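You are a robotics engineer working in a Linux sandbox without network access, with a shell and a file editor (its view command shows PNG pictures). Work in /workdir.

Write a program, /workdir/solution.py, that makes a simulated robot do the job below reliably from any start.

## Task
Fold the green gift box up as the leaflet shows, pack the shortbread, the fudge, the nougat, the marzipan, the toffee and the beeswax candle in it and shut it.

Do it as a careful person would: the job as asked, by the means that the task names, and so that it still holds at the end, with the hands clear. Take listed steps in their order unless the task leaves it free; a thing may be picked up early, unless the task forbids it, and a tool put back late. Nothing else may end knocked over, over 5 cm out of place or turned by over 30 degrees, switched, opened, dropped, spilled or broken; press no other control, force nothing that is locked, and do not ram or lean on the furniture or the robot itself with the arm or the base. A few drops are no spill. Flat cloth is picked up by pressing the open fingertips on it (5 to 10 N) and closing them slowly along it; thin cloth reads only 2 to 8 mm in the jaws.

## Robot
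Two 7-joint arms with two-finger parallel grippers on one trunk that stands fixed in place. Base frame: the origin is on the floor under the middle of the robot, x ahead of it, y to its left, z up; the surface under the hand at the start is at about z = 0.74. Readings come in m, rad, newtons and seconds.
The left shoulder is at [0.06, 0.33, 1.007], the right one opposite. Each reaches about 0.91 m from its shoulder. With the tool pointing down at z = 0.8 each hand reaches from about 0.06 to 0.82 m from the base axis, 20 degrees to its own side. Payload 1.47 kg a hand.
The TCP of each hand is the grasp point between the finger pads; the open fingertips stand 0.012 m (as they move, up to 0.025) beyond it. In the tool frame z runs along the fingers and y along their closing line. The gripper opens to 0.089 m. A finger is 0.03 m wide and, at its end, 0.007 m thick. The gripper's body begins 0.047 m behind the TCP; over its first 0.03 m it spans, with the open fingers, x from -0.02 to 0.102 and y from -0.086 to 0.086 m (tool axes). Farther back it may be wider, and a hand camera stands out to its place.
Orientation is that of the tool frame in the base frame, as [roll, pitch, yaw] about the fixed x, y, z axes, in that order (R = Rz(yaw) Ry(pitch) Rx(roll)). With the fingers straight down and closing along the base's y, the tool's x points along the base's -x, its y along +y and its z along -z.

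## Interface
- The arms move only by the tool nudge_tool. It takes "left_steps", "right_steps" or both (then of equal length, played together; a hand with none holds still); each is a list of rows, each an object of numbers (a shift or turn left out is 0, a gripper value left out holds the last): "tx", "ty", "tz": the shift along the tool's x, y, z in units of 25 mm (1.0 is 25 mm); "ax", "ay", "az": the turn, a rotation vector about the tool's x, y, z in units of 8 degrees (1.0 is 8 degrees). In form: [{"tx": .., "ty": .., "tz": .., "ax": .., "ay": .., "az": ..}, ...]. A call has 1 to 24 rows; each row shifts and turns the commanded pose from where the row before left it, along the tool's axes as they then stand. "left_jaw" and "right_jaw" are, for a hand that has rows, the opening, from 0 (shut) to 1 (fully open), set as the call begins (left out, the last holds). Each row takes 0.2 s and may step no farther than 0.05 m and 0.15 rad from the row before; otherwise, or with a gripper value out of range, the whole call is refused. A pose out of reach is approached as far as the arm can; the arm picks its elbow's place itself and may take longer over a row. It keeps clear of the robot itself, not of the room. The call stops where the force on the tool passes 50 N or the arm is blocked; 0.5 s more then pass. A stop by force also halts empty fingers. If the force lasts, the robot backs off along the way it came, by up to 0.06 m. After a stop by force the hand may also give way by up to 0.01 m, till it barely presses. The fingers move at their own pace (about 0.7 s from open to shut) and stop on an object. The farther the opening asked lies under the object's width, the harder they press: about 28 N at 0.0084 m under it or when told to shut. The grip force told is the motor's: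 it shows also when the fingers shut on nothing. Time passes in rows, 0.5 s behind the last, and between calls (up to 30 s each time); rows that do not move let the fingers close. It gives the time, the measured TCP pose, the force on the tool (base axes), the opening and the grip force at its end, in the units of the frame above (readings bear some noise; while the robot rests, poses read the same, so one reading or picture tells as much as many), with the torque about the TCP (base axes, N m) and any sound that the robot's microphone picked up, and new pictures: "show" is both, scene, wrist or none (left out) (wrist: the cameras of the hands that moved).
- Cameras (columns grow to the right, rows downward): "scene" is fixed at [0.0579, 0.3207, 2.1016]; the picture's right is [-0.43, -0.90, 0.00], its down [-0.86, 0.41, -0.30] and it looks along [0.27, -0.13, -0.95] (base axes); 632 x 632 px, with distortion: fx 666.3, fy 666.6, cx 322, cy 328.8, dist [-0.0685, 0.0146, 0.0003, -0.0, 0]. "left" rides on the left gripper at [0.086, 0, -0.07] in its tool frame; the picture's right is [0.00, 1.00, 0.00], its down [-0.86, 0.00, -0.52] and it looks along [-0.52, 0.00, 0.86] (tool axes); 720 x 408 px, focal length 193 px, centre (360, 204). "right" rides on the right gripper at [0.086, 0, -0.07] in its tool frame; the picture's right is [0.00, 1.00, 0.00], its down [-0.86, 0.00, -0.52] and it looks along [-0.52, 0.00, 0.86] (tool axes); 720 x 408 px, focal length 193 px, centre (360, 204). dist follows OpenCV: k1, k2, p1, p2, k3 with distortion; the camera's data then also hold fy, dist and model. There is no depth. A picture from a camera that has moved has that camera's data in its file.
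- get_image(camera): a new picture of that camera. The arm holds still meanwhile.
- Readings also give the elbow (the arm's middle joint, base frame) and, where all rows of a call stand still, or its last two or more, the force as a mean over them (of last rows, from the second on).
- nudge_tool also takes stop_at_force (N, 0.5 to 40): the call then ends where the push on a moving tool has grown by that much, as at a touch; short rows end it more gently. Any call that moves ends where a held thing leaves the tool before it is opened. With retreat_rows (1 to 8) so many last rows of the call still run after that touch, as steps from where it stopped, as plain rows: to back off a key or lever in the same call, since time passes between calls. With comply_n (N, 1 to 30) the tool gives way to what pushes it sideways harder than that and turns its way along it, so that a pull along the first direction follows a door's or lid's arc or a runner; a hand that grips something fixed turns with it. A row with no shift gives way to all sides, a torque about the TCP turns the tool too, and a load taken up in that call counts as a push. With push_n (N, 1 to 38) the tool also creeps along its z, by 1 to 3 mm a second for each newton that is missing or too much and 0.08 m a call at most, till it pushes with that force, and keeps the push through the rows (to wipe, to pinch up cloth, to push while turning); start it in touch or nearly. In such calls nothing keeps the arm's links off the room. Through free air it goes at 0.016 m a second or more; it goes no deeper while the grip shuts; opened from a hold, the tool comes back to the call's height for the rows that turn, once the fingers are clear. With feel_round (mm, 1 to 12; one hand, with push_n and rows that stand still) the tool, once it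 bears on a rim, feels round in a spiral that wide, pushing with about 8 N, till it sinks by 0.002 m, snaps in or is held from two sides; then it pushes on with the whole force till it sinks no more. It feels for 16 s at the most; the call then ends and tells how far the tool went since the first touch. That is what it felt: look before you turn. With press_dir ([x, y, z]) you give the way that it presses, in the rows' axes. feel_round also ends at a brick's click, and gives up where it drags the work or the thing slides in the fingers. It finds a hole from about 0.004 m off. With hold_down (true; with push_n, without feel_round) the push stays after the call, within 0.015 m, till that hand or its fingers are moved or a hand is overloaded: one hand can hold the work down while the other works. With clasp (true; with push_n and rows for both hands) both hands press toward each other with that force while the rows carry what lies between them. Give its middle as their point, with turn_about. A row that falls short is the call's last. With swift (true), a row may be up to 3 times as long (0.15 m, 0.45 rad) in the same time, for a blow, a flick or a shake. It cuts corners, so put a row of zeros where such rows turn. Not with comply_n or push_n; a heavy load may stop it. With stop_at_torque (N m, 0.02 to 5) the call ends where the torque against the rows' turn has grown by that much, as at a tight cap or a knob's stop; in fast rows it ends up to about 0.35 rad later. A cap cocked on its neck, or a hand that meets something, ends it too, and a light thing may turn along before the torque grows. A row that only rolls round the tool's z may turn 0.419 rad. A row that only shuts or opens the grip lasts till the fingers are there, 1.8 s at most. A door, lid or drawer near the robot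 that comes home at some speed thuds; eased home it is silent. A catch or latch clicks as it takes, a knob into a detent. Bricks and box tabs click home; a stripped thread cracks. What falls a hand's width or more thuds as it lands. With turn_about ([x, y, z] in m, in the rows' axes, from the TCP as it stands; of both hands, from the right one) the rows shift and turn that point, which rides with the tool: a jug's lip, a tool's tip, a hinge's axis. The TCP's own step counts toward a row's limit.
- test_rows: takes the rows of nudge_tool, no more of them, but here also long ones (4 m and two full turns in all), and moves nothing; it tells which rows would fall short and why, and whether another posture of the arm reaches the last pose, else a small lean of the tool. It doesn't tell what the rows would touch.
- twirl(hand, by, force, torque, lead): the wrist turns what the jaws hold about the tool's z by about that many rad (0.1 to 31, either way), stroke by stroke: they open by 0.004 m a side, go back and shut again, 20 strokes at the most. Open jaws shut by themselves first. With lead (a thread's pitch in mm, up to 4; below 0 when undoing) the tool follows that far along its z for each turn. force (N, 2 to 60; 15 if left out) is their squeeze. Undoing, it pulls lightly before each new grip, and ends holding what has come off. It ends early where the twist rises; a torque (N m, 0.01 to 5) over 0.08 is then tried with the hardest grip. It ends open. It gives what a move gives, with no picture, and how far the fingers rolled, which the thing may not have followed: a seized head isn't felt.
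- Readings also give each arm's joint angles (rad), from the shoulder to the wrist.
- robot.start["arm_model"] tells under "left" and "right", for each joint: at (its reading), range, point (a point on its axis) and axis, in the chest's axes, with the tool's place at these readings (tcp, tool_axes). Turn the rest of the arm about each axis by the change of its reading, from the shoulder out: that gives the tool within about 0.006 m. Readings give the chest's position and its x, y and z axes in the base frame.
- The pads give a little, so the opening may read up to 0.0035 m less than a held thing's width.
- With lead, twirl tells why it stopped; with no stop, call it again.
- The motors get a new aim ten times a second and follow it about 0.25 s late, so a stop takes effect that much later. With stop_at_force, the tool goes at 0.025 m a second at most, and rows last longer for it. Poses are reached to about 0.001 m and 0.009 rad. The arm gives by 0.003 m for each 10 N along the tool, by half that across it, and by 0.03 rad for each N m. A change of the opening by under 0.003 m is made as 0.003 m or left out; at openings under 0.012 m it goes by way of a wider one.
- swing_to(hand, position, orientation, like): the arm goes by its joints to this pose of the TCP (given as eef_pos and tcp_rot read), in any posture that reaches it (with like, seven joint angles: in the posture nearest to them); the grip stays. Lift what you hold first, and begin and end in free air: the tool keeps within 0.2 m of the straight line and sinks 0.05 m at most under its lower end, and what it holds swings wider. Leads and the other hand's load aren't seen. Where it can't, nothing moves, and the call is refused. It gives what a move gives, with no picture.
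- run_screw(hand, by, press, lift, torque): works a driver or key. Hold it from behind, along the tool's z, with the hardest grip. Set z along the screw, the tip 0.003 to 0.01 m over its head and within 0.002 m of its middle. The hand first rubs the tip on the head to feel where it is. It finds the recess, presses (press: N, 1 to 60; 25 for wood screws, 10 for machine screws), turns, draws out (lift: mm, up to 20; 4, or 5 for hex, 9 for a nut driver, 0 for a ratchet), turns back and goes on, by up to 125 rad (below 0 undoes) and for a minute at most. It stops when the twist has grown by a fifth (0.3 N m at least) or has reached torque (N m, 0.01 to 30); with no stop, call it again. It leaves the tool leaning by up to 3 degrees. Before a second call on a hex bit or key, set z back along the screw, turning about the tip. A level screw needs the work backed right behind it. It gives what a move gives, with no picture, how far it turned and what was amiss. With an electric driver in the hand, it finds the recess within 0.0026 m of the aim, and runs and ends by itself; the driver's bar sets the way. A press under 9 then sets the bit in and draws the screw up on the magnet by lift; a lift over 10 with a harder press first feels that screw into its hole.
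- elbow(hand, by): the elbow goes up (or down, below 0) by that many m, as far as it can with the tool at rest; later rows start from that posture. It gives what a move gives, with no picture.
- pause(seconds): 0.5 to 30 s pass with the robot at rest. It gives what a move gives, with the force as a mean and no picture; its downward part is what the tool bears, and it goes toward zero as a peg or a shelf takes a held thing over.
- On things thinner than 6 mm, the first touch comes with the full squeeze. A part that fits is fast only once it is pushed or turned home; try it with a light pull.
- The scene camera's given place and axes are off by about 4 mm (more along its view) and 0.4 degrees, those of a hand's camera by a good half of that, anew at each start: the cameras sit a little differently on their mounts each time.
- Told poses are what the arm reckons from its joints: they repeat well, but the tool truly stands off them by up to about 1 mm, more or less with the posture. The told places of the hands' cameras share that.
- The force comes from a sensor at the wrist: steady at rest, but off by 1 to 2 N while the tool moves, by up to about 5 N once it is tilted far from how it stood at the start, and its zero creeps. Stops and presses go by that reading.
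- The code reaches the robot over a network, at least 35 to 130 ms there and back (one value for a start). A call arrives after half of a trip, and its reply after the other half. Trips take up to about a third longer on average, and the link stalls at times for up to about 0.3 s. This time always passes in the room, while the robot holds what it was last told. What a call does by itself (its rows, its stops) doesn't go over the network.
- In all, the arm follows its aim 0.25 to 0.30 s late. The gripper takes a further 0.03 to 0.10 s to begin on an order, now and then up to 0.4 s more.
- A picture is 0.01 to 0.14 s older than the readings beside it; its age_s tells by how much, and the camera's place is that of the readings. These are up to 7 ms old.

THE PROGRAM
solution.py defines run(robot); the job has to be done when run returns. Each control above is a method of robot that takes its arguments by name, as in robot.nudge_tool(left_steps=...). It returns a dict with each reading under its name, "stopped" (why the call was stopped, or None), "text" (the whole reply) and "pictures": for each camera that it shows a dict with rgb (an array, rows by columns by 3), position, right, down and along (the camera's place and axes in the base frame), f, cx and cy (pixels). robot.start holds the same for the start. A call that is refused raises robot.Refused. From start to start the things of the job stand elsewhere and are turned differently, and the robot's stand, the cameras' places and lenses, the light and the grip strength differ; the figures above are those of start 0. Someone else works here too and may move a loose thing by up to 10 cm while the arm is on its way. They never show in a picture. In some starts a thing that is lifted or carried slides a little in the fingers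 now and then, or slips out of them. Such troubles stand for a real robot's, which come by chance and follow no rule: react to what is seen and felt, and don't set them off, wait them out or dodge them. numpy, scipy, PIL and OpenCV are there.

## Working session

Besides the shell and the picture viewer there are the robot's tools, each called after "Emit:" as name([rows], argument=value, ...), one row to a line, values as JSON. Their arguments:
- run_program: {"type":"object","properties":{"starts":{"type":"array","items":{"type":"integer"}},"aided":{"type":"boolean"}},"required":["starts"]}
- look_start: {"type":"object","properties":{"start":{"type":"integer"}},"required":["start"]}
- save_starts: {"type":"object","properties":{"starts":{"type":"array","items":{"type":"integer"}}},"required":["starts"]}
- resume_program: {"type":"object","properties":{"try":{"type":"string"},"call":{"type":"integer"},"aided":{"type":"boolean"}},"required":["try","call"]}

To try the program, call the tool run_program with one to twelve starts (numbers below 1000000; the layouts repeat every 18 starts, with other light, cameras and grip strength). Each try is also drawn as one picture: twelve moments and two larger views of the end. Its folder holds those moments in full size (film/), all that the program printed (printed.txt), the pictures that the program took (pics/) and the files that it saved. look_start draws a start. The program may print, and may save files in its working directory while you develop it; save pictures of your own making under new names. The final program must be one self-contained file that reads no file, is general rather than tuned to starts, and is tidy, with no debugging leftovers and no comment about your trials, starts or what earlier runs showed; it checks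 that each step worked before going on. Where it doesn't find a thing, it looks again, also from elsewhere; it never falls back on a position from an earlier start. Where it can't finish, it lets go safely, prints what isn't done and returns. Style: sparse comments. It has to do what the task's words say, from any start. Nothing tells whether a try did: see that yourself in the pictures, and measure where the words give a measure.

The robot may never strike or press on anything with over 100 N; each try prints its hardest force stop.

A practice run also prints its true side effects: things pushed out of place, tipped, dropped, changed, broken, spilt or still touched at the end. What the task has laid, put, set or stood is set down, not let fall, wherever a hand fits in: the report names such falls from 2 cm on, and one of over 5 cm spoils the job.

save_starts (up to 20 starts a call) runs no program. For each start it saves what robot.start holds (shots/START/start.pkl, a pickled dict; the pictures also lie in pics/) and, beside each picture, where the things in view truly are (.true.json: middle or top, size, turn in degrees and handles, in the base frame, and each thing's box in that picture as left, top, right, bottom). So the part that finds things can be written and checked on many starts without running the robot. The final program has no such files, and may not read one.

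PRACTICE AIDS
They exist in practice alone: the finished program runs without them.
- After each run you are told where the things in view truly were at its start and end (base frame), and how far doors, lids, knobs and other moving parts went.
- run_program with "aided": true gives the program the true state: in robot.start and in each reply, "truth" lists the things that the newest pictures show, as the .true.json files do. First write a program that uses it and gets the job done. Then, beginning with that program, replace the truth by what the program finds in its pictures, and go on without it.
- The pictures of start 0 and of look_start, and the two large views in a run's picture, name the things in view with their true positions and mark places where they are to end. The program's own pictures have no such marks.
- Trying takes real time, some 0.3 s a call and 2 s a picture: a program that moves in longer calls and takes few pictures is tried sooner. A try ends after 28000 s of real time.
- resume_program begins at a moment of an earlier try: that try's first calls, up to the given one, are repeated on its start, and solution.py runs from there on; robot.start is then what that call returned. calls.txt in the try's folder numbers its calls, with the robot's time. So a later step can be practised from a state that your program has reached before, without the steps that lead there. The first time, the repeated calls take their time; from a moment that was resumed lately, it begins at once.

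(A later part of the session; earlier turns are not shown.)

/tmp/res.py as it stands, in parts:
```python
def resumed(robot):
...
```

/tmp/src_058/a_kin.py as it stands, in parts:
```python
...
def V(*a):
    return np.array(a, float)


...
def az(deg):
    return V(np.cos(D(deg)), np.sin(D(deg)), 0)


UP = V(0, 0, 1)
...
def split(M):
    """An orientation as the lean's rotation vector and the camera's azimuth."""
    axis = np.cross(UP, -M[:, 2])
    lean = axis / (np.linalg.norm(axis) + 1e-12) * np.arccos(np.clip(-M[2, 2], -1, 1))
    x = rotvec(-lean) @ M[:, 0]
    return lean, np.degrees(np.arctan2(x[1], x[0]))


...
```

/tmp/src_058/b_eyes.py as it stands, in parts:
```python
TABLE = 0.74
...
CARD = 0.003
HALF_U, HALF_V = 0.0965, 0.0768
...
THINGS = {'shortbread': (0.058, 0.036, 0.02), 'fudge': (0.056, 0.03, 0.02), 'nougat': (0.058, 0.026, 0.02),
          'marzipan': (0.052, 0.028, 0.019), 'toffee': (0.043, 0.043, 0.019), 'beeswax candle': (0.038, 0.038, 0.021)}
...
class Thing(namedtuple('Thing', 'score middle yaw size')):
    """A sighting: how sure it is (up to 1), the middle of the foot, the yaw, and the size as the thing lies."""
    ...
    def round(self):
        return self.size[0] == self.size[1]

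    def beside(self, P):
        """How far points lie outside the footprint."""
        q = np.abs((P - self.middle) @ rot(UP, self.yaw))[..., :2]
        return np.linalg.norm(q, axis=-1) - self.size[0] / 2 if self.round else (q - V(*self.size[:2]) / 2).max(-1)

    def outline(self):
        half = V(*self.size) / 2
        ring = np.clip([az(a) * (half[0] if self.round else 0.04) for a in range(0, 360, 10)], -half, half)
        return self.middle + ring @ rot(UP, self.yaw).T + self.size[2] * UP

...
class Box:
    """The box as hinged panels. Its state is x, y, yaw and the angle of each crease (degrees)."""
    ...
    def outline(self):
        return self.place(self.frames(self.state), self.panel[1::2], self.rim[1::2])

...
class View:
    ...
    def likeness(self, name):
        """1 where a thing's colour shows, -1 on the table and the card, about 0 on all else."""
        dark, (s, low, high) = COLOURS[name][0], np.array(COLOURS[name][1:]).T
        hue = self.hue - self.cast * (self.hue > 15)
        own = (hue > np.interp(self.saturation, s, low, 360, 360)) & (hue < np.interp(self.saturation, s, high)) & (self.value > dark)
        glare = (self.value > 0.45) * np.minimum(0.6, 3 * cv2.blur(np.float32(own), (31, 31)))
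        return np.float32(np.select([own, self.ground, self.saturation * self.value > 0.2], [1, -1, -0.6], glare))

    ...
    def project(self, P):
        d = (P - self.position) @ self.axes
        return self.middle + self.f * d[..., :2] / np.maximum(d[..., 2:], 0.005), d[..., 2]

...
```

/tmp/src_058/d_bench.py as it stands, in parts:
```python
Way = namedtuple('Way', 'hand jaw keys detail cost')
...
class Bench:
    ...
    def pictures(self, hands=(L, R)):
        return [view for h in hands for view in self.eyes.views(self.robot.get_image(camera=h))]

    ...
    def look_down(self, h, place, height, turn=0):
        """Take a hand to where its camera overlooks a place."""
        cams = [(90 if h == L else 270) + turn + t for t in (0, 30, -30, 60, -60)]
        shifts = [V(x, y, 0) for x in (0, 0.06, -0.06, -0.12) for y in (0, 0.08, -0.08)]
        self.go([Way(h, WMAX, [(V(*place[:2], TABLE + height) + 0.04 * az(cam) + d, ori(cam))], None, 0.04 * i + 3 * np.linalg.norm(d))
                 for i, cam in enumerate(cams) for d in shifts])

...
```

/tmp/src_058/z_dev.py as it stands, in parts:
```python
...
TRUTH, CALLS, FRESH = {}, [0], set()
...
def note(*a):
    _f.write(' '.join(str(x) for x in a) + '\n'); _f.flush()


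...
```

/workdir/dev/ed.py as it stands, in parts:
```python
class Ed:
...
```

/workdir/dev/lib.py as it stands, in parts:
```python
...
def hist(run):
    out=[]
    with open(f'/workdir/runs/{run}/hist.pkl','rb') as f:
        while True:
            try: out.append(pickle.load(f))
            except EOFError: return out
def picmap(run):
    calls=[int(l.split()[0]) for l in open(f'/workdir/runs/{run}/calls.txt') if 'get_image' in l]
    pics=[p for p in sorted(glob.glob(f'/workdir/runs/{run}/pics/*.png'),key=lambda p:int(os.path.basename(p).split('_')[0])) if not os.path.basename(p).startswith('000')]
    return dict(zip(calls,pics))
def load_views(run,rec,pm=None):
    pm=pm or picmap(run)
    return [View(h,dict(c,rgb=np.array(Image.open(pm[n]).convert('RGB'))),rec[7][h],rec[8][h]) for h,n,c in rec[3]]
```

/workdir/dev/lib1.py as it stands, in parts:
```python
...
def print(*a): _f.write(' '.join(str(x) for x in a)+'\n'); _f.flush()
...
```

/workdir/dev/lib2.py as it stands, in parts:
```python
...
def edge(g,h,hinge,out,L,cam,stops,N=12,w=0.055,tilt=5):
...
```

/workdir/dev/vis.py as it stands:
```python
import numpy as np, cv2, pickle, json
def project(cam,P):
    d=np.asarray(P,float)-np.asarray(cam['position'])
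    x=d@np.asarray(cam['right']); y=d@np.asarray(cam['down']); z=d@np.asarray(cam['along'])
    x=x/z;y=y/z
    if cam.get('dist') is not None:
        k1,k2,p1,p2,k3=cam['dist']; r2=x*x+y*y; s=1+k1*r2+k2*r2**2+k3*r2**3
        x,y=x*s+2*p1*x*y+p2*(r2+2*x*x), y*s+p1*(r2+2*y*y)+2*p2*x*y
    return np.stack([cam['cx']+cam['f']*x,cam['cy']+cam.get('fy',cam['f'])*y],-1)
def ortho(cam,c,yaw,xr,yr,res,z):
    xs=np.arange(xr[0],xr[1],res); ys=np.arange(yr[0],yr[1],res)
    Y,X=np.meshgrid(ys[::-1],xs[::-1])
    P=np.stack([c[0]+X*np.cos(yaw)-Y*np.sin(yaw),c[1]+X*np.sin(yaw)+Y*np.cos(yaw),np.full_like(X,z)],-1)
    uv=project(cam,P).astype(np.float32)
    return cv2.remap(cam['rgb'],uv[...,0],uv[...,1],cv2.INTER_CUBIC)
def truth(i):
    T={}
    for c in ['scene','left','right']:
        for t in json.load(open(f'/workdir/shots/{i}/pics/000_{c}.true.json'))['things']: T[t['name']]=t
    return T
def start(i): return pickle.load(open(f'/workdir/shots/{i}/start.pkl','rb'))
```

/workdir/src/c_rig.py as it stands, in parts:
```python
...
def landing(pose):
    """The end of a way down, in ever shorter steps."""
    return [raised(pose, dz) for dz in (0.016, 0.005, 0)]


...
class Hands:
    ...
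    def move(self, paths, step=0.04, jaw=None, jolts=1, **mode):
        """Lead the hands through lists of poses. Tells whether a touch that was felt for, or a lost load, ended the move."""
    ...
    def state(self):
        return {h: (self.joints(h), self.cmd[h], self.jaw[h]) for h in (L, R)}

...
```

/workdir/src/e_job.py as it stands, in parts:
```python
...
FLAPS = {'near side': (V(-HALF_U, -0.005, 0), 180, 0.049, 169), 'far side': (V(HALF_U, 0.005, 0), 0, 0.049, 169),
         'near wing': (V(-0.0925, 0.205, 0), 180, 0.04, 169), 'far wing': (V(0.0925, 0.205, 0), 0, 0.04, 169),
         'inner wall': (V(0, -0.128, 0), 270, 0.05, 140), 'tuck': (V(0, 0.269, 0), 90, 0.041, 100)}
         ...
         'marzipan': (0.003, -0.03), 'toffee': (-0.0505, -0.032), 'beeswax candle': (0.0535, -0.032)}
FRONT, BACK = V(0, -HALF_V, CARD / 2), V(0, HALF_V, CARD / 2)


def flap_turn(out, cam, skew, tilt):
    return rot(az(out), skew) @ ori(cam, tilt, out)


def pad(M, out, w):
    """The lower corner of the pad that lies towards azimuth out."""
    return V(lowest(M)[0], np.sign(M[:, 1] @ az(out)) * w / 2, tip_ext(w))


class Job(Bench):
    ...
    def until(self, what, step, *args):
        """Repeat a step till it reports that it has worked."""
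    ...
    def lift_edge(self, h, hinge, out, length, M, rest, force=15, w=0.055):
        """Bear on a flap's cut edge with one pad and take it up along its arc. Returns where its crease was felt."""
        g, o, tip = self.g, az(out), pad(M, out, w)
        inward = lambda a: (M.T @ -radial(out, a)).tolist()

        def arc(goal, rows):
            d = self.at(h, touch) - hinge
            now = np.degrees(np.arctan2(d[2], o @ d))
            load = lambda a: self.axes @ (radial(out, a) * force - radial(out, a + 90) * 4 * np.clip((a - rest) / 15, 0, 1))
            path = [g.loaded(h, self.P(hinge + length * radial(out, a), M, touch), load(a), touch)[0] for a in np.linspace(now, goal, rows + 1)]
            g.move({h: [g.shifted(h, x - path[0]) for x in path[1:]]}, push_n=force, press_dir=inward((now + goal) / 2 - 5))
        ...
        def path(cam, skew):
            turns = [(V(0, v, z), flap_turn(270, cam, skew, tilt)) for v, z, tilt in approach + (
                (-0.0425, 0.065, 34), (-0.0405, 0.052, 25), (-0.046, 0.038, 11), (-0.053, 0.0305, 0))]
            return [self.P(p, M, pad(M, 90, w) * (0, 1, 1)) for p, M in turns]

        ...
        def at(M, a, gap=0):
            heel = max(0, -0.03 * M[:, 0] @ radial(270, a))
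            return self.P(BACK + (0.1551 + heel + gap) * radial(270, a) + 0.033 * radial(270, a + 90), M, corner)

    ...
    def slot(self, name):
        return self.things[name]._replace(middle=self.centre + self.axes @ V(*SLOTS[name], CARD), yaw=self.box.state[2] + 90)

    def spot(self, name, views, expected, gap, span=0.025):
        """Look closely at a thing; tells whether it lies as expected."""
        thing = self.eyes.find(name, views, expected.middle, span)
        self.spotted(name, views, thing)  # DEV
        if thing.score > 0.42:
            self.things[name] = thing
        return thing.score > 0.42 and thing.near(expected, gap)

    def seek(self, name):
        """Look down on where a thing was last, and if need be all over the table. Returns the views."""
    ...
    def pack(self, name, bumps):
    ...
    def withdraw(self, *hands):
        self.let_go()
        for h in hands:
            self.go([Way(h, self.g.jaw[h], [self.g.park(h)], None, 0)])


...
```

```bash
cd /workdir; cat dev/lib.py; cat dev/fence.py | head -40; ls -d runs/05[678]_* runs/070_* | tr '\n' ' '
```

```text
import sys,os,glob; sys.path.insert(0,'/workdir/dev')
import numpy as np
np.set_printoptions(precision=3,suppress=True,linewidth=220)
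for _f in sorted(glob.glob('/workdir/src/[ab]*.py')): exec(compile(open(_f).read(),_f,'exec'))
from vis import start, truth
def overlay(box,state,view,S=2):
    im=cv2.resize(np.uint8(view.picture['rgb']),None,fx=S,fy=S,interpolation=cv2.INTER_CUBIC)
    panel,_,px,n,d=box.edges(state,view); off,plain=view.find_edges(px,n,8)
    for p,o,pl,dd in zip(px,off,plain,d):
        c=(0,255,255) if abs(o)<1.3+0.0012*view.f/dd else (255,0,0) if pl else (255,255,0)
        cv2.circle(im,tuple(np.round(((p+.5)*S-.5)*8).astype(int)),int(5*S+2),c,-1,cv2.LINE_AA,3)
    return im

import pickle
from PIL import Image
def hist(run):
    out=[]
    with open(f'/workdir/runs/{run}/hist.pkl','rb') as f:
        while True:
            try: out.append(pickle.load(f))
            except EOFError: return out
def picmap(run):
    calls=[int(l.split()[0]) for l in open(f'/workdir/runs/{run}/calls.txt') if 'get_image' in l]
    pics=[p for p in sorted(glob.glob(f'/workdir/runs/{run}/pics/*.png'),key=lambda p:int(os.path.basename(p).split('_')[0])) if not os.path.basename(p).startswith('000')]
    return dict(zip(calls,pics))
def load_views(run,rec,pm=None):
    pm=pm or picmap(run)
    return [View(h,dict(c,rgb=np.array(Image.open(pm[n]).convert('RGB'))),rec[7][h],rec[8][h]) for h,n,c in rec[3]]
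import sys; sys.path.insert(0,'dev')
from lib import *
run=sys.argv[1]; H=hist(run); pm=picmap(run); ims=[]
for c in map(int,sys.argv[2:]):
    rec=[r for r in H if r[0] in('spot','see') and r[1]==c][0]; job=[r for r in H if r[0]=='job' and r[1]<=c][-1]
    v=load_views(run,rec,pm)[-1]; im=cv2.resize(v.picture['rgb'],None,fx=1.5,fy=1.5)
    for p in v.project(np.c_[job[4][0],np.full(len(job[4][0]),TABLE)])[0]: cv2.circle(im,tuple(np.int32(p*1.5)),2,(255,0,0),-1)
    ims.append(im)
Image.fromarray(np.vstack(ims)).save('pics/m.png')
runs/056_start100 runs/056_start102 runs/056_start103 runs/056_start104 runs/056_start105 runs/056_start107 runs/056_start110 runs/056_start91 runs/056_start92 runs/056_start93 runs/056_start94 runs/056_start99 runs/057_start100 runs/057_start120 runs/057_start121 runs/057_start122 runs/057_start123 runs/057_start124 runs/057_start125 runs/057_start128 runs/057_start129 runs/057_start136 runs/057_start143 runs/057_start92 runs/058_start124 runs/058_start125 runs/058_start126 runs/058_start127 runs/058_start130 runs/058_start131 runs/058_start132 runs/058_start133 runs/058_start134 runs/058_start135 runs/058_start137 runs/058_start143 runs/070_start212 runs/070_start213 runs/070_start214 runs/070_start215 runs/070_start216 runs/070_start217 runs/070_start218 runs/070_start219 runs/070_start220 runs/070_start221 runs/070_start222 runs/070_start223 
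```

```bash
cd /workdir; cat > dev/front.py <<'EOF'
import sys; sys.path.insert(0,'dev')
from lib import *
runs={}
for d in sorted(glob.glob('runs/05[678]_*')+glob.glob('runs/070_*')): runs[int(d.split('start')[1])%18]=d[5:]
ims=[]
for k in range(18):
    run=runs[k]; H=hist(run); pm=picmap(run)
    sees=[r for r in H if r[0]=='see']; jobs=[r for r in H if r[0]=='job']
    views=load_views(run,sees[0],pm)
    wing=[j for s,j in zip(sees,jobs) if s[2]==('near wing',)][0]
    xs,ys=np.arange(0.9,0.05,-0.003),np.arange(0.75,-0.45,-0.003)
    P=np.stack(np.meshgrid(xs,ys,TABLE,indexing='ij'),-1)[:,:,0]
    st=np.array([v.at(v.rgb,P) for v in views]); ok=np.array([v.at(np.float32(v.ground),P)*300+v.at(v.value,P) for v in views])
    im=np.uint8(np.take_along_axis(st,ok.argmax(0)[None,...,None],0)[0]).copy()
    px=lambda p:(int((0.75-p[1])/0.003),int((0.9-p[0])/0.003))
    for p in jobs[0][4][0]: cv2.circle(im,px(p),1,(255,0,0),-1)
    b=Box(); b.state[:3]=wing[8][:3]
    for p in b.outline(): cv2.circle(im,px(p),0,(0,255,255),-1)
    cv2.putText(im,f'{k} {run}',(3,12),0,0.45,(255,255,0)); ims.append(im)
Image.fromarray(np.vstack([np.hstack(ims[i:i+4]+[0*ims[0]]*(4-len(ims[i:i+4]))) for i in range(0,18,4)])).save('pics/m.png')
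EOF
python dev/front.py
```

```text
(no output)
```

View /workdir/pics/m.png

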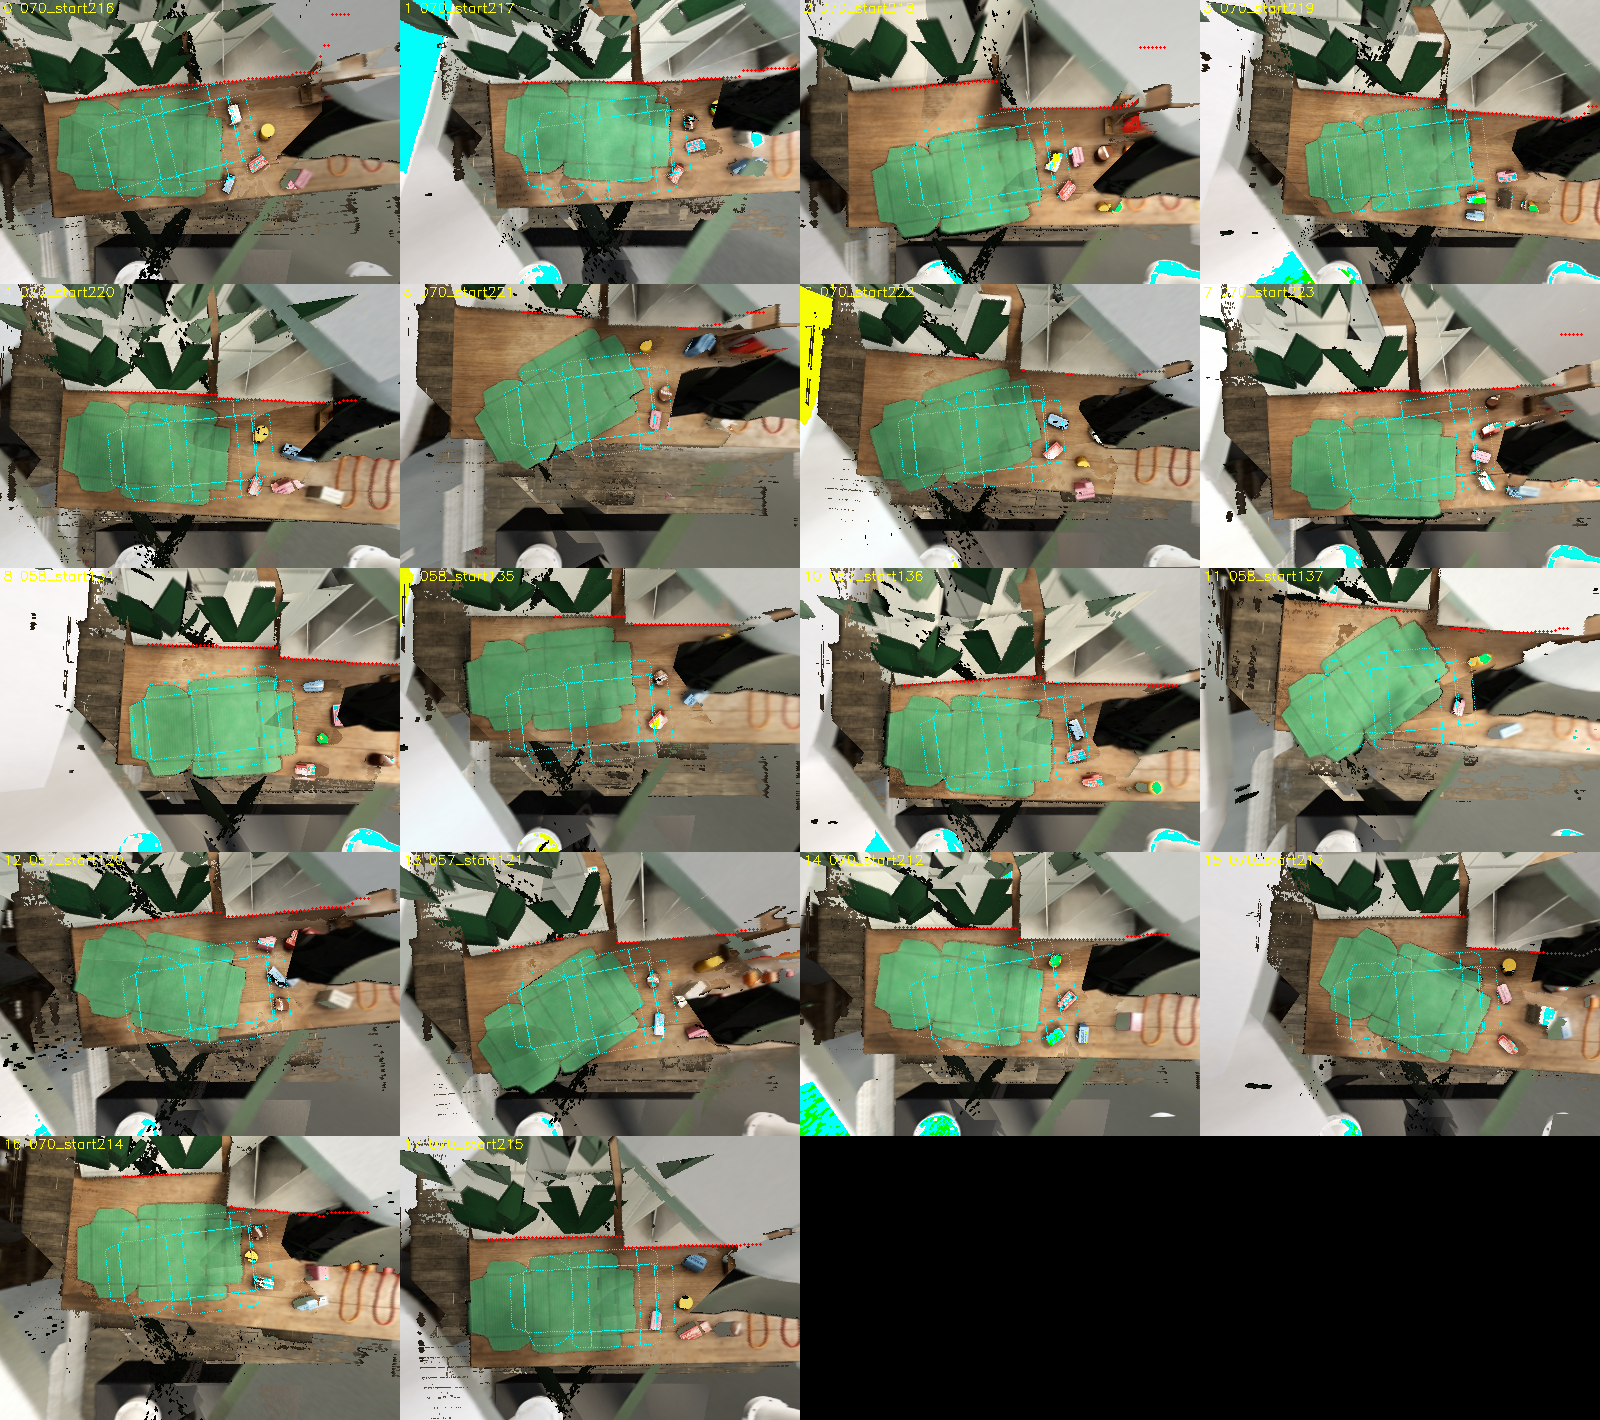

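```bash
cd /workdir; cat > dev/trim.py <<'EOF'
import sys; sys.path.insert(0,'dev')
from lib import *
def match2(self, size, proofs, near, span, cell, inset):
        n, m = round(0.042 / cell), round((span + 0.042) / cell)
        ticks = np.arange(-m, m + 1) * cell
        P = near + np.stack(np.meshgrid(ticks, ticks, 0), -1)[:, :, 0]
        top = P + size[2] * (1-inset) * UP
        proof = sum(np.minimum(view.at(image, P+size[2]*inset*UP), view.at(image, top)) for view, image in proofs)
        seen = sum(view.sees(*view.project(top)) for view, _ in proofs)
        lettering = cv2.getStructuringElement(cv2.MORPH_ELLIPSE, (round(0.009 / cell),) * 2)
        proof, found = cv2.morphologyEx(np.float32(proof / np.maximum(seen, 1)), cv2.MORPH_CLOSE, lettering), []
        IM.append(proof)
        for yaw in np.arange(0, 180, 2000 * cell) if size[0] > size[1] else [0]:
            out = Thing(0, P[n, n], yaw, size).beside(P[:2 * n + 1, :2 * n + 1])
            inner = np.clip(0.5 - out / cell, 0, 1)
            ring = np.clip(0.5 - (out - 0.006) / cell, 0, 1) - inner
            _, score, _, (j, i) = cv2.minMaxLoc(cv2.matchTemplate(proof, np.float32(inner / inner.sum() - ring / ring.sum()) / 2, cv2.TM_CCORR))
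            found.append(Thing(score, P[i + n, j + n], yaw, size))
        return max(found, key=lambda thing: thing.score)
IM=[]
for run in sys.argv[1:]:
    H=hist(run); pm=picmap(run)
    for r in H:
        if r[0]=='spot' and r[2] in('beeswax candle',) and r[9][0]>.4:
            views=load_views(run,r,pm); proofs=[(v,v.likeness(r[2])) for v in views]; l,w,h=THINGS[r[2]]
            a=[match2(None,s,proofs,r[9][1],0.02,0.001,i) for s,i in(((l,w,h),0),((l,h,w),0),((l,h,w),.15),((l,h,w),.3))]
            print(run,r[1],len(views),*[f'| {t.score:.2f} {(t.middle[:2]*1000).round()} {t.yaw}' for t in a])
IM=IM[:64]
Image.fromarray(np.uint8(np.hstack([np.vstack(IM[i:i+4]) for i in range(0,min(len(IM),48),4)])*127+127)).save('pics/m.png')
EOF
python dev/trim.py 070_start214 070_start215 070_start216 070_start217
```

```text
070_start214 5 1 | 0.67 [540.   1.] 0 | 0.71 [539.  -6.] 170.0 | 0.62 [534.  -7.] 134.0 | 0.54 [547.  -7.] 76.0
070_start214 433 2 | 0.60 [548.  -1.] 0 | 0.61 [545.  -3.] 0.0 | 0.76 [544.  -2.] 0.0 | 0.70 [545.  -3.] 0.0
070_start214 455 2 | 0.61 [542.   9.] 0 | 0.56 [543.   1.] 4.0 | 0.56 [542.  -1.] 164.0 | 0.58 [535.   2.] 90.0
070_start214 477 2 | 0.59 [550.   8.] 0 | 0.51 [546.   1.] 164.0 | 0.69 [545.   0.] 4.0 | 0.51 [544.  -5.] 14.0
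070_start214 498 2 | 0.66 [545.  10.] 0 | 0.61 [545.   1.] 0.0 | 0.66 [543.   2.] 4.0 | 0.54 [534.   1.] 94.0
070_start214 518 2 | 0.68 [544.  -1.] 0 | 0.76 [543.  -3.] 0.0 | 0.83 [543.  -2.] 0.0 | 0.79 [543.  -2.] 0.0
070_start214 537 2 | 0.60 [545.  -3.] 0 | 0.72 [543.  -3.] 0.0 | 0.79 [543.  -2.] 0.0 | 0.78 [543.  -3.] 0.0
070_start214 539 1 | 0.71 [547.  -2.] 0 | 0.68 [542.  -4.] 174.0 | 0.77 [541.  -3.] 174.0 | 0.83 [543.  -3.] 176.0
070_start214 543 2 | 0.63 [545.  -2.] 0 | 0.73 [543.  -3.] 0.0 | 0.80 [543.  -2.] 0.0 | 0.78 [543.  -2.] 0.0
070_start214 545 1 | 0.73 [547.  -2.] 0 | 0.66 [544.  -4.] 174.0 | 0.76 [541.  -3.] 174.0 | 0.83 [543.  -3.] 174.0
070_start214 549 2 | 0.62 [545.  -2.] 0 | 0.73 [543.  -3.] 0.0 | 0.81 [543.  -2.] 0.0 | 0.78 [543.  -2.] 0.0
070_start214 551 1 | 0.68 [547.  -2.] 0 | 0.69 [540.  -4.] 176.0 | 0.80 [541.  -4.] 176.0 | 0.85 [543.  -4.] 176.0
070_start214 555 2 | 0.64 [545.  -2.] 0 | 0.73 [543.  -3.] 0.0 | 0.81 [543.  -2.] 0.0 | 0.78 [543.  -2.] 0.0
070_start214 557 1 | 0.72 [547.  -2.] 0 | 0.66 [541.  -4.] 174.0 | 0.76 [541.  -4.] 176.0 | 0.83 [543.  -3.] 174.0
070_start214 562 2 | 0.62 [545.  -2.] 0 | 0.72 [543.  -3.] 0.0 | 0.80 [543.  -2.] 0.0 | 0.77 [543.  -2.] 0.0
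070_start214 564 1 | 0.72 [547.  -2.] 0 | 0.67 [542.  -4.] 176.0 | 0.76 [542.  -4.] 176.0 | 0.83 [543.  -3.] 176.0
070_start214 568 2 | 0.62 [545.  -2.] 0 | 0.73 [543.  -3.] 0.0 | 0.81 [543.  -2.] 0.0 | 0.79 [543.  -3.] 0.0
070_start214 570 1 | 0.71 [547.  -2.] 0 | 0.68 [543.  -4.] 174.0 | 0.77 [541.  -3.] 174.0 | 0.83 [543.  -3.] 174.0
070_start214 574 2 | 0.63 [545.  -2.] 0 | 0.73 [543.  -3.] 0.0 | 0.81 [543.  -2.] 0.0 | 0.79 [543.  -3.] 0.0
070_start214 576 1 | 0.70 [547.  -2.] 0 | 0.69 [541.  -4.] 176.0 | 0.77 [541.  -3.] 174.0 | 0.82 [543.  -3.] 176.0
070_start214 580 2 | 0.63 [545.  -2.] 0 | 0.73 [543.  -3.] 0.0 | 0.81 [543.  -2.] 0.0 | 0.79 [543.  -3.] 0.0
070_start214 582 1 | 0.70 [547.  -2.] 0 | 0.68 [539.  -4.] 0.0 | 0.77 [541.  -4.] 176.0 | 0.83 [543.  -3.] 176.0
070_start215 5 1 | 0.82 [396. -90.] 0 | 0.71 [398. -95.] 22.0 | 0.63 [396. -93.] 38.0 | 0.60 [ 394. -101.] 154.0
070_start215 328 2 | 0.75 [395. -93.] 0 | 0.48 [ 397. -100.] 0.0 | 0.57 [ 396. -102.] 12.0 | 0.60 [ 398. -103.] 44.0
070_start215 348 2 | 0.84 [397. -94.] 0 | 0.59 [390. -95.] 100.0 | 0.64 [390. -96.] 112.0 | 0.60 [ 390. -100.] 154.0
070_start215 369 2 | 0.88 [395. -95.] 0 | 0.64 [ 395. -101.] 8.0 | 0.65 [ 396. -101.] 6.0 | 0.59 [ 393. -102.] 150.0
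070_start215 391 2 | 0.86 [397. -96.] 0 | 0.54 [392. -91.] 46.0 | 0.60 [390. -95.] 96.0 | 0.62 [388. -96.] 128.0
070_start215 412 2 | 0.85 [396. -93.] 0 | 0.50 [393. -99.] 158.0 | 0.66 [ 392. -100.] 150.0 | 0.60 [395. -95.] 148.0
070_start215 432 2 | 0.83 [396. -95.] 0 | 0.66 [391. -96.] 120.0 | 0.63 [391. -98.] 134.0 | 0.59 [390. -99.] 134.0
070_start215 435 1 | 0.89 [396. -94.] 0 | 0.67 [ 393. -100.] 150.0 | 0.69 [393. -99.] 154.0 | 0.62 [395. -94.] 158.0
070_start215 437 1 | 0.90 [395. -95.] 0 | 0.51 [ 391. -103.] 142.0 | 0.64 [ 392. -102.] 144.0 | 0.60 [ 395. -103.] 46.0
070_start215 448 1 | 0.74 [468.  76.] 0 | 0.63 [469.  71.] 0.0 | 0.67 [468.  72.] 12.0 | 0.62 [470.  70.] 22.0
070_start215 450 1 | 0.79 [470.  75.] 0 | 0.62 [464.  71.] 142.0 | 0.61 [464.  70.] 142.0 | 0.58 [465.  68.] 158.0
070_start216 5 1 | 0.81 [502. -39.] 0 | 0.70 [502. -46.] 0.0 | 0.67 [502. -45.] 168.0 | 0.59 [507. -49.] 46.0
070_start216 348 2 | 0.89 [500. -42.] 0 | 0.61 [498. -37.] 174.0 | 0.60 [499. -37.] 160.0 | 0.59 [501. -35.] 160.0
070_start216 367 2 | 0.87 [503. -42.] 0 | 0.57 [497. -40.] 74.0 | 0.62 [496. -42.] 96.0 | 0.59 [502. -42.] 80.0
070_start216 388 2 | 0.81 [502. -43.] 0 | 0.45 [494. -40.] 74.0 | 0.59 [494. -39.] 60.0 | 0.60 [495. -35.] 0.0
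070_start216 410 2 | 0.85 [503. -40.] 0 | 0.49 [496. -42.] 118.0 | 0.64 [495. -44.] 128.0 | 0.61 [495. -47.] 166.0
070_start216 431 2 | 0.87 [502. -39.] 0 | 0.53 [500. -45.] 0.0 | 0.64 [500. -47.] 168.0 | 0.59 [503. -41.] 142.0
070_start216 451 2 | 0.83 [501. -41.] 0 | 0.65 [497. -42.] 122.0 | 0.63 [497. -43.] 134.0 | 0.60 [497. -46.] 154.0
070_start216 453 1 | 0.88 [501. -42.] 0 | 0.66 [495. -42.] 102.0 | 0.64 [496. -43.] 112.0 | 0.63 [493. -45.] 136.0
070_start216 455 1 | 0.87 [501. -42.] 0 | 0.54 [490. -39.] 120.0 | 0.62 [493. -40.] 112.0 | 0.66 [493. -45.] 150.0
070_start216 466 1 | 0.72 [542. 145.] 0 | 0.56 [542. 148.] 174.0 | 0.64 [541. 149.] 6.0 | 0.62 [542. 151.] 176.0
070_start216 469 1 | 0.88 [543. 147.] 0 | 0.64 [539. 145.] 128.0 | 0.61 [542. 147.] 134.0 | 0.61 [539. 139.] 168.0
070_start217 5 1 | 0.78 [ 570. -192.] 0 | 0.66 [ 568. -194.] 136.0 | 0.61 [ 564. -197.] 126.0 | 0.57 [ 574. -199.] 48.0
070_start217 324 2 | 0.85 [ 573. -191.] 0 | 0.57 [ 570. -197.] 158.0 | 0.63 [ 569. -198.] 150.0 | 0.59 [ 574. -192.] 134.0
070_start217 344 2 | 0.61 [ 574. -194.] 0 | 0.30 [ 567. -196.] 96.0 | 0.42 [ 565. -191.] 70.0 | 0.56 [ 566. -185.] 0.0
070_start217 364 2 | 0.84 [ 574. -192.] 0 | 0.46 [ 568. -197.] 134.0 | 0.62 [ 566. -198.] 126.0 | 0.59 [ 573. -194.] 112.0
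070_start217 385 2 | 0.85 [ 574. -194.] 0 | 0.58 [ 566. -193.] 90.0 | 0.62 [ 567. -193.] 84.0 | 0.60 [ 564. -197.] 134.0
070_start217 405 2 | 0.84 [ 573. -193.] 0 | 0.63 [ 568. -195.] 134.0 | 0.62 [ 568. -196.] 136.0 | 0.59 [ 576. -193.] 96.0
070_start217 424 2 | 0.83 [ 572. -192.] 0 | 0.67 [ 568. -196.] 144.0 | 0.63 [ 569. -196.] 136.0 | 0.59 [ 570. -200.] 176.0
070_start217 427 1 | 0.91 [ 572. -193.] 0 | 0.67 [ 565. -194.] 90.0 | 0.61 [ 568. -192.] 110.0 | 0.64 [ 564. -197.] 142.0
070_start217 429 1 | 0.91 [ 571. -192.] 0 | 0.60 [ 563. -195.] 106.0 | 0.63 [ 564. -193.] 102.0 | 0.64 [ 563. -196.] 150.0
070_start217 440 1 | 0.79 [513.  38.] 0 | 0.61 [513.  44.] 0.0 | 0.66 [513.  44.] 176.0 | 0.63 [514.  46.] 166.0
070_start217 443 1 | 0.90 [515.  39.] 0 | 0.65 [511.  37.] 128.0 | 0.61 [509.  35.] 136.0 | 0.61 [511.  32.] 168.0
```

View /workdir/pics/m.png

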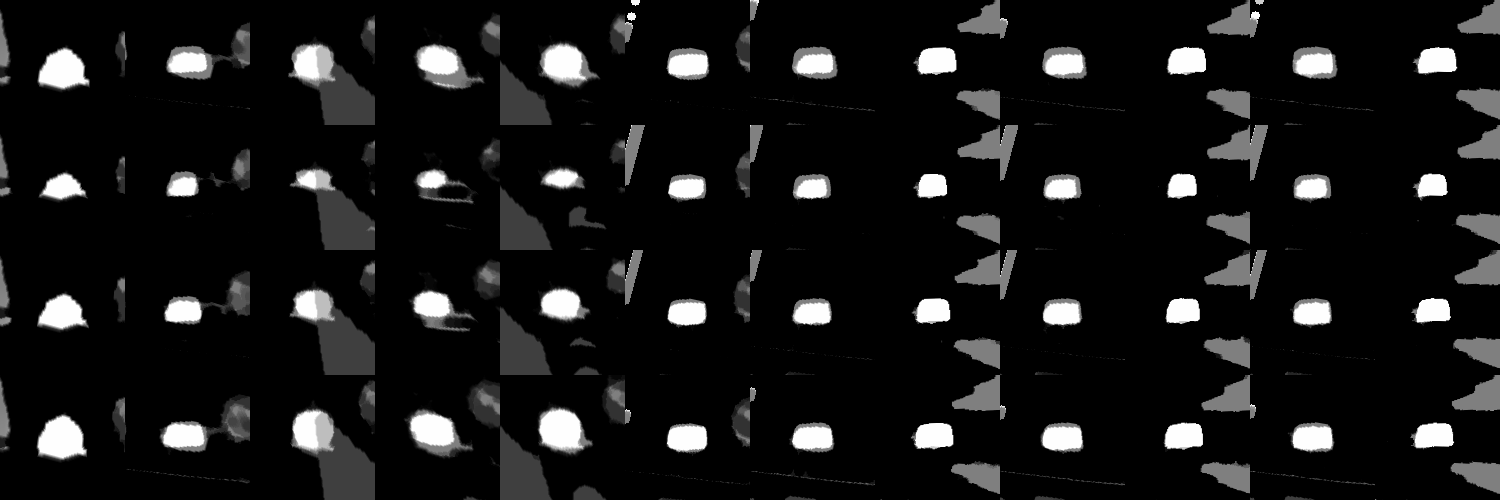

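```bash
cd /workdir; cp -r src /tmp/src_070; python - <<'EOF'
import sys; sys.path.insert(0,'dev')
from ed import Ed
with Ed('b_eyes') as e:
    e.r("""        for size in ((length, width, height), (length, height, width)):
            thing = self.match""","""        for size in ((length, width, height), (length, height, width)):
            thing = self.match""")
    e.r('''        """What has a thing's colour both at its foot and at its top is its footprint."""''',
        '''        """What has a thing's colour both at its foot and at its top is its footprint; a disc on its rim is widest further in."""''')
    e.r("""        top = P + size[2] * UP
        proof = sum(np.minimum(view.at(image, P), view.at(image, top)) for view, image in proofs)""",
"""        foot, top = (P + part * size[2] * UP for part in ((0.22, 0.78) if size[0] == size[2] else (0, 1)))
        proof = sum(np.minimum(view.at(image, foot), view.at(image, top)) for view, image in proofs)""")
with Ed('e_job') as e:
    e.r("""        for dip in (0.0009, 0.002, 0.003):
""","""        # The fingertip has to brush the table, but not to catch on it where the flap ends at the table's edge.
        for dip in (0.0009, 0.002, -0.0005, 0.003, -0.0013):
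""")
    e.r("""    def lift_edge(self""",'''    def make_room(self, h, edge, out, M):
        """Come down over a flap and push aside what lies so close to its edge that a finger would land on it."""
        path = [self.P(edge + d * az(out) + 0.006 * UP, M, pad(M, out, 0.055)) for d in (-0.011, 0.012)]
        finger = self.centre + self.axes @ (edge + 0.013 * az(out))
        if any(thing.beside(finger) < 0.025 for thing in self.things.values()):
            self.g.move({h: landing(path[0])}, step=0.025)
            self.g.move({h: path[1:]}, step=0.003)
            self.rep(h, 'room', pad(M, out, 0.055))  # DEV

    def lift_edge(self''')
    e.r("""        if self.box[name] < 25:
            hinge = self.lift_edge(h, hinge, out, length, flap_turn(out, cam, skew, 7), max(0, self.box[name] - 3))
""","""        if self.box[name] < 25:
            self.make_room(h, edge, out, flap_turn(out, cam, skew, 7))
            hinge = self.lift_edge(h, hinge, out, length, flap_turn(out, cam, skew, 7), max(0, self.box[name] - 3))
""")
    e.r("""        ways = []
        for skew, tilt, h, cam in product((0, 12""","""        edge, ways = hinge + az(out) * length, []
        for skew, tilt, h, cam in product((0, 12""")
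    e.r("""            edge = hinge + az(out) * (length + 0.004)
            keys = [self.P(p, M, pad(M, out, 0.055)) for p in (edge + 0.06 * UP, edge, hinge""","""            keys = [self.P(p, M, pad(M, out, 0.055)) for p in (edge + 0.06 * UP, edge + 0.004 * az(out), hinge""")
    e.r("""    def pack(self, name, bumps):
        g, self.creases = self.g, ['back wall']
        views = self.seek(name)
""","""    def pack(self, name, bumps, earlier=None):
        g, self.creases = self.g, ['back wall']
        views = earlier or self.seek(name)
""")
    e.r("""planned, 0.012):
                return False
""","""planned, 0.012):
                return self.things[name].size != planned.size and not earlier and self.pack(name, bumps, views)
""")
EOF
grep -n "def pad" -A3 src/e_job.py; grep -n "0.055" src/e_job.py | cut -c1-150
```

```text
17:def pad(M, out, w):
18-    """The lower corner of the pad that lies towards azimuth out."""
19-    return V(lowest(M)[0], np.sign(M[:, 1] @ az(out)) * w / 2, tip_ext(w))
20-
61:        path = [self.P(edge + d * az(out) + 0.006 * UP, M, pad(M, out, 0.055)) for d in (-0.011, 0.012)]
66:            self.rep(h, 'room', pad(M, out, 0.055))  # DEV
68:    def lift_edge(self, h, hinge, out, length, M, rest, force=15, w=0.055):
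124:            keys = [self.P(p, M, pad(M, out, 0.055)) for p in (edge + 0.06 * UP, edge + 0.004 * az(out), hinge + length * radial(out, 85))]
126:            ways.append(Way(h, 0.055, keys, how[3:], (abs(skew) + 25 - tilt) / 60 + 0.02 * ((az(cam)[1] > 0.5) == (h == R))))
387:                self.spot(name, views[-2:], last, 0, 0.055)
```

```bash
cd /workdir; python - <<'EOF'
import re
p='src/e_job.py'; s=open(p).read()
s=s.replace("def pad(M, out, w):","def pad(M, out, w=GAPE):").replace("pad(M, out, 0.055)","pad(M, out)").replace("Way(h, 0.055, keys","Way(h, GAPE, keys")
s=s.replace("rest, force=15, w=0.055):","rest, force=15):").replace("g, o, tip = self.g, az(out), pad(M, out, w)","g, o, tip = self.g, az(out), pad(M, out)")
s=s.replace("FRONT, BACK = V(0, -HALF_V, CARD / 2), V(0, HALF_V, CARD / 2)\n","FRONT, BACK = V(0, -HALF_V, CARD / 2), V(0, HALF_V, CARD / 2)\nGAPE = 0.055\n")
open(p,'w').write(s)
EOF
python dev/mkres.py 070_start214:131 070_start214:270 070_start214:533
cat > /tmp/t.py <<'EOF'


def run(robot):
    j = resumed(robot)
    lid = {L: [(0, 0.2), (0.03, 0.2), (0.04, 0.24)], R: [(0, 0.17), (-0.03, 0.17), (0.03, 0.17)]}
    if CALLS[0] == 131:
        j.until('creasing the inner wall', j.flap, 'inner wall', {L: [(0, 0.05)]}, 45)
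    elif CALLS[0] == 270:
        j.until('near wing', j.flap, 'near wing', lid, 84)
    else:
        j.until('packing', j.pack, 'beeswax candle', [])
        j.look_down(R, j.centre + j.axes @ V(0, 0.06, 0), 0.17)
        views = j.pictures([R])
        note([name for name in THINGS if not j.spot(name, views, j.slot(name), 0.018)])
        j.until('shutting the lid', j.shut)
        j.withdraw(L, R)
EOF
sh b.sh /tmp/res.py /tmp/t.py
```

```text
(no output)
```

Emit:
resume_program(try="070_start214", call=131)

```text
start 214: the program ran to its end; ended at 255 s after 23 calls; force stops 0; side effects: gift box is still touched; picture: runs/075_start214/film.png
truly, at the start (base frame, m): green gift box middle [0.551, 0.208, 0.741], turned 0.0 degrees; shortbread middle [0.464, -0.029, 0.75], turned 80.0 degrees; green gift box inside top [0.551, 0.21, 0.743], turned 0.0 degrees; fudge middle [0.589, -0.153, 0.75], turned 135.0 degrees; nougat middle [0.405, -0.154, 0.75], turned 107.0 degrees; marzipan middle [0.493, -0.173, 0.749], turned 4.0 degrees; toffee middle [0.613, -0.02, 0.749], turned -144.0 degrees; beeswax candle middle [0.538, 0.0, 0.75], turned -54.0 degrees; green gift box left side middle [0.431, 0.207, 0.741], turned to -0.0 degrees (shut 90.0, open 0.0); green gift box left front ear middle [0.432, 0.105, 0.741], turned to -0.0 degrees (shut 90.0, open 0.0); green gift box left back ear middle [0.43, 0.308, 0.741], turned to 0.0 degrees (shut 90.0, open 0.0); orange flat plug middle [0.513, -0.281, 0.745], turned -96.0 degrees; green gift box front wall middle [0.552, 0.107, 0.741], turned to -0.0 degrees (shut 90.0, open 0.0); orange charging lead middle [0.413, -0.294, 0.742]; green gift box wall top middle [0.552, 0.08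, 0.741], turned to -0.0 degrees (shut 90.0, open 0.0); orange round plug middle [0.509, -0.327, 0.746], turned -96.0 degrees
truly, at the end (base frame, m): green gift box middle [0.525, 0.211, 0.741], turned 6.0 degrees; shortbread middle [0.464, -0.029, 0.75], turned 80.0 degrees; green gift box inside top [0.525, 0.212, 0.743], turned 6.0 degrees; fudge middle [0.589, -0.153, 0.75], turned 135.0 degrees; nougat middle [0.405, -0.154, 0.75], turned 107.0 degrees; marzipan middle [0.493, -0.173, 0.749], turned 4.0 degrees; toffee middle [0.613, -0.02, 0.749], turned -144.0 degrees; beeswax candle middle [0.539, -0.015, 0.75], turned -57.0 degrees; green gift box back wall middle [0.515, 0.311, 0.742], turned to 0.0 degrees (shut 90.0, open 0.0); green gift box inner wall middle [0.539, 0.073, 0.766], turned to 64.9 degrees (shut 90.0, open 0.0); green gift box left back ear middle [0.443, 0.276, 0.77], turned to 90.4 degrees (shut 90.0, open 0.0); green gift box right back ear middle [0.593, 0.291, 0.771], turned to 90.4 degrees (shut 90.0, open 0.0); green gift box wall top middle [0.538, 0.083, 0.743], turned to 6.4 degrees (shut 90.0, open 0.0); green gift box right side middle [0.627, 0.221, 0.765], turned to 76.9 degrees (shut 90.0, open 0.0); green gift box left side middle [0.424, 0.2, 0.765], turned to 78.2 degrees (shut 90.0, open 0.0); green gift box front wall middle [0.535, 0.11, 0.742], turned to 1.0 degrees (shut 90.0, open 0.0)
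truly, parts that move: green gift box left side turns from 90 (shut) to 0 (open) degrees: -0 at the start, -0 to 158.8 on the way, 78.2 at the end; green gift box left front ear turns from 90 (shut) to 0 (open) degrees: -0 at the start, -71.5 to 161.5 on the way, 84.6 at the end; green gift box left back ear turns from 90 (shut) to 0 (open) degrees: 0 at the start, -71.5 to 172 on the way, 90.4 at the end; green gift box front wall turns from 90 (shut) to 0 (open) degrees: -0 at the start, -0.1 to 3.1 on the way, 1 at the end; green gift box wall top turns from 90 (shut) to 0 (open) degrees: -0 at the start, -0 to 17.3 on the way, 6.4 at the end; green gift box left lid wing turns from 90 (shut) to 0 (open) degrees: 0 at the start, 0 to 0 on the way, 0 at the end; green gift box back wall turns from 90 (shut) to 0 (open) degrees: 0 at the start, -0.1 to 0 on the way, 0 at the end; green gift box lid turns from 90 (shut) to 0 (open) degrees: 0 at the start, 0 to 0 on the way, -0 at the end
```

Emit:
resume_program(try="070_start214", call=270)

```text
start 214: the program ran to its end; ended at 543 s after 58 calls; force stops 0; side effects: gift box lid is still touched; picture: runs/076_start214/film.png
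truly, at the start (base frame, m): green gift box middle [0.551, 0.208, 0.741], turned 0.0 degrees; shortbread middle [0.464, -0.029, 0.75], turned 80.0 degrees; green gift box inside top [0.551, 0.21, 0.743], turned 0.0 degrees; fudge middle [0.589, -0.153, 0.75], turned 135.0 degrees; nougat middle [0.405, -0.154, 0.75], turned 107.0 degrees; marzipan middle [0.493, -0.173, 0.749], turned 4.0 degrees; toffee middle [0.613, -0.02, 0.749], turned -144.0 degrees; beeswax candle middle [0.538, 0.0, 0.75], turned -54.0 degrees; green gift box left side middle [0.431, 0.207, 0.741], turned to -0.0 degrees (shut 90.0, open 0.0); green gift box left front ear middle [0.432, 0.105, 0.741], turned to -0.0 degrees (shut 90.0, open 0.0); green gift box left back ear middle [0.43, 0.308, 0.741], turned to 0.0 degrees (shut 90.0, open 0.0); orange flat plug middle [0.513, -0.281, 0.745], turned -96.0 degrees; green gift box front wall middle [0.552, 0.107, 0.741], turned to -0.0 degrees (shut 90.0, open 0.0); orange charging lead middle [0.413, -0.294, 0.742]; green gift box wall top middle [0.552, 0.08, 0.741], turned to -0.0 degrees (shut 90.0, open 0.0); orange round plug middle [0.509, -0.327, 0.746], turned -96.0 degrees
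truly, at the end (base frame, m): green gift box middle [0.52, 0.134, 0.789], turned 7.0 degrees; shortbread middle [0.464, -0.029, 0.75], turned 80.0 degrees; green gift box inside top [0.519, 0.137, 0.789], turned 7.0 degrees; fudge middle [0.589, -0.153, 0.75], turned 135.0 degrees; nougat middle [0.405, -0.154, 0.75], turned 107.0 degrees; marzipan middle [0.493, -0.173, 0.749], turned 4.0 degrees; toffee middle [0.613, -0.02, 0.749], turned -144.0 degrees; beeswax candle middle [0.543, -0.002, 0.758], turned -5.0 degrees; green gift box right lid wing middle [0.589, 0.327, 0.76], turned to 93.6 degrees (shut 90.0, open 0.0); green gift box lid middle [0.499, 0.313, 0.741], turned to 0.0 degrees (shut 90.0, open 0.0); green gift box lid flap middle [0.488, 0.404, 0.741], turned to 0.1 degrees (shut 90.0, open 0.0); green gift box left lid wing middle [0.408, 0.306, 0.76], turned to 93.7 degrees (shut 90.0, open 0.0); green gift box back wall middle [0.51, 0.218, 0.742], turned to 37.9 degrees (shut 90.0, open 0.0); green gift box right back ear middle [0.581, 0.215, 0.763], turned to 89.3 degrees (shut 90.0, open 0.0); green gift box left back ear middle [0.442, 0.199, 0.763], turned to 89.2 degrees (shut 90.0, open 0.0); green gift box left side middle [0.422, 0.138, 0.808], turned to 89.1 degrees (shut 90.0, open 0.0)
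truly, parts that move: green gift box left side turns from 90 (shut) to 0 (open) degrees: -0 at the start, -0 to 89.1 on the way, 89.1 at the end; green gift box left front ear turns from 90 (shut) to 0 (open) degrees: -0 at the start, -0 to 91.7 on the way, 89.6 at the end; green gift box left back ear turns from 90 (shut) to 0 (open) degrees: 0 at the start, 0 to 90.4 on the way, 89.2 at the end; green gift box front wall turns from 90 (shut) to 0 (open) degrees: -0 at the start, -0.1 to 90.7 on the way, 89.4 at the end; green gift box wall top turns from 90 (shut) to 0 (open) degrees: -0 at the start, -0 to 87.7 on the way, 86.9 at the end; green gift box right front ear turns from 90 (shut) to 0 (open) degrees: 82.5 at the start, 82.5 to 92.8 on the way, 89.6 at the end; green gift box inner wall turns from 90 (shut) to 0 (open) degrees: 0 at the start, -0.6 to 128.3 on the way, 92.2 at the end; green gift box right side turns from 90 (shut) to 0 (open) degrees: 76.9 at the start, 76.9 to 89.1 on the way, 89.1 at the end
```

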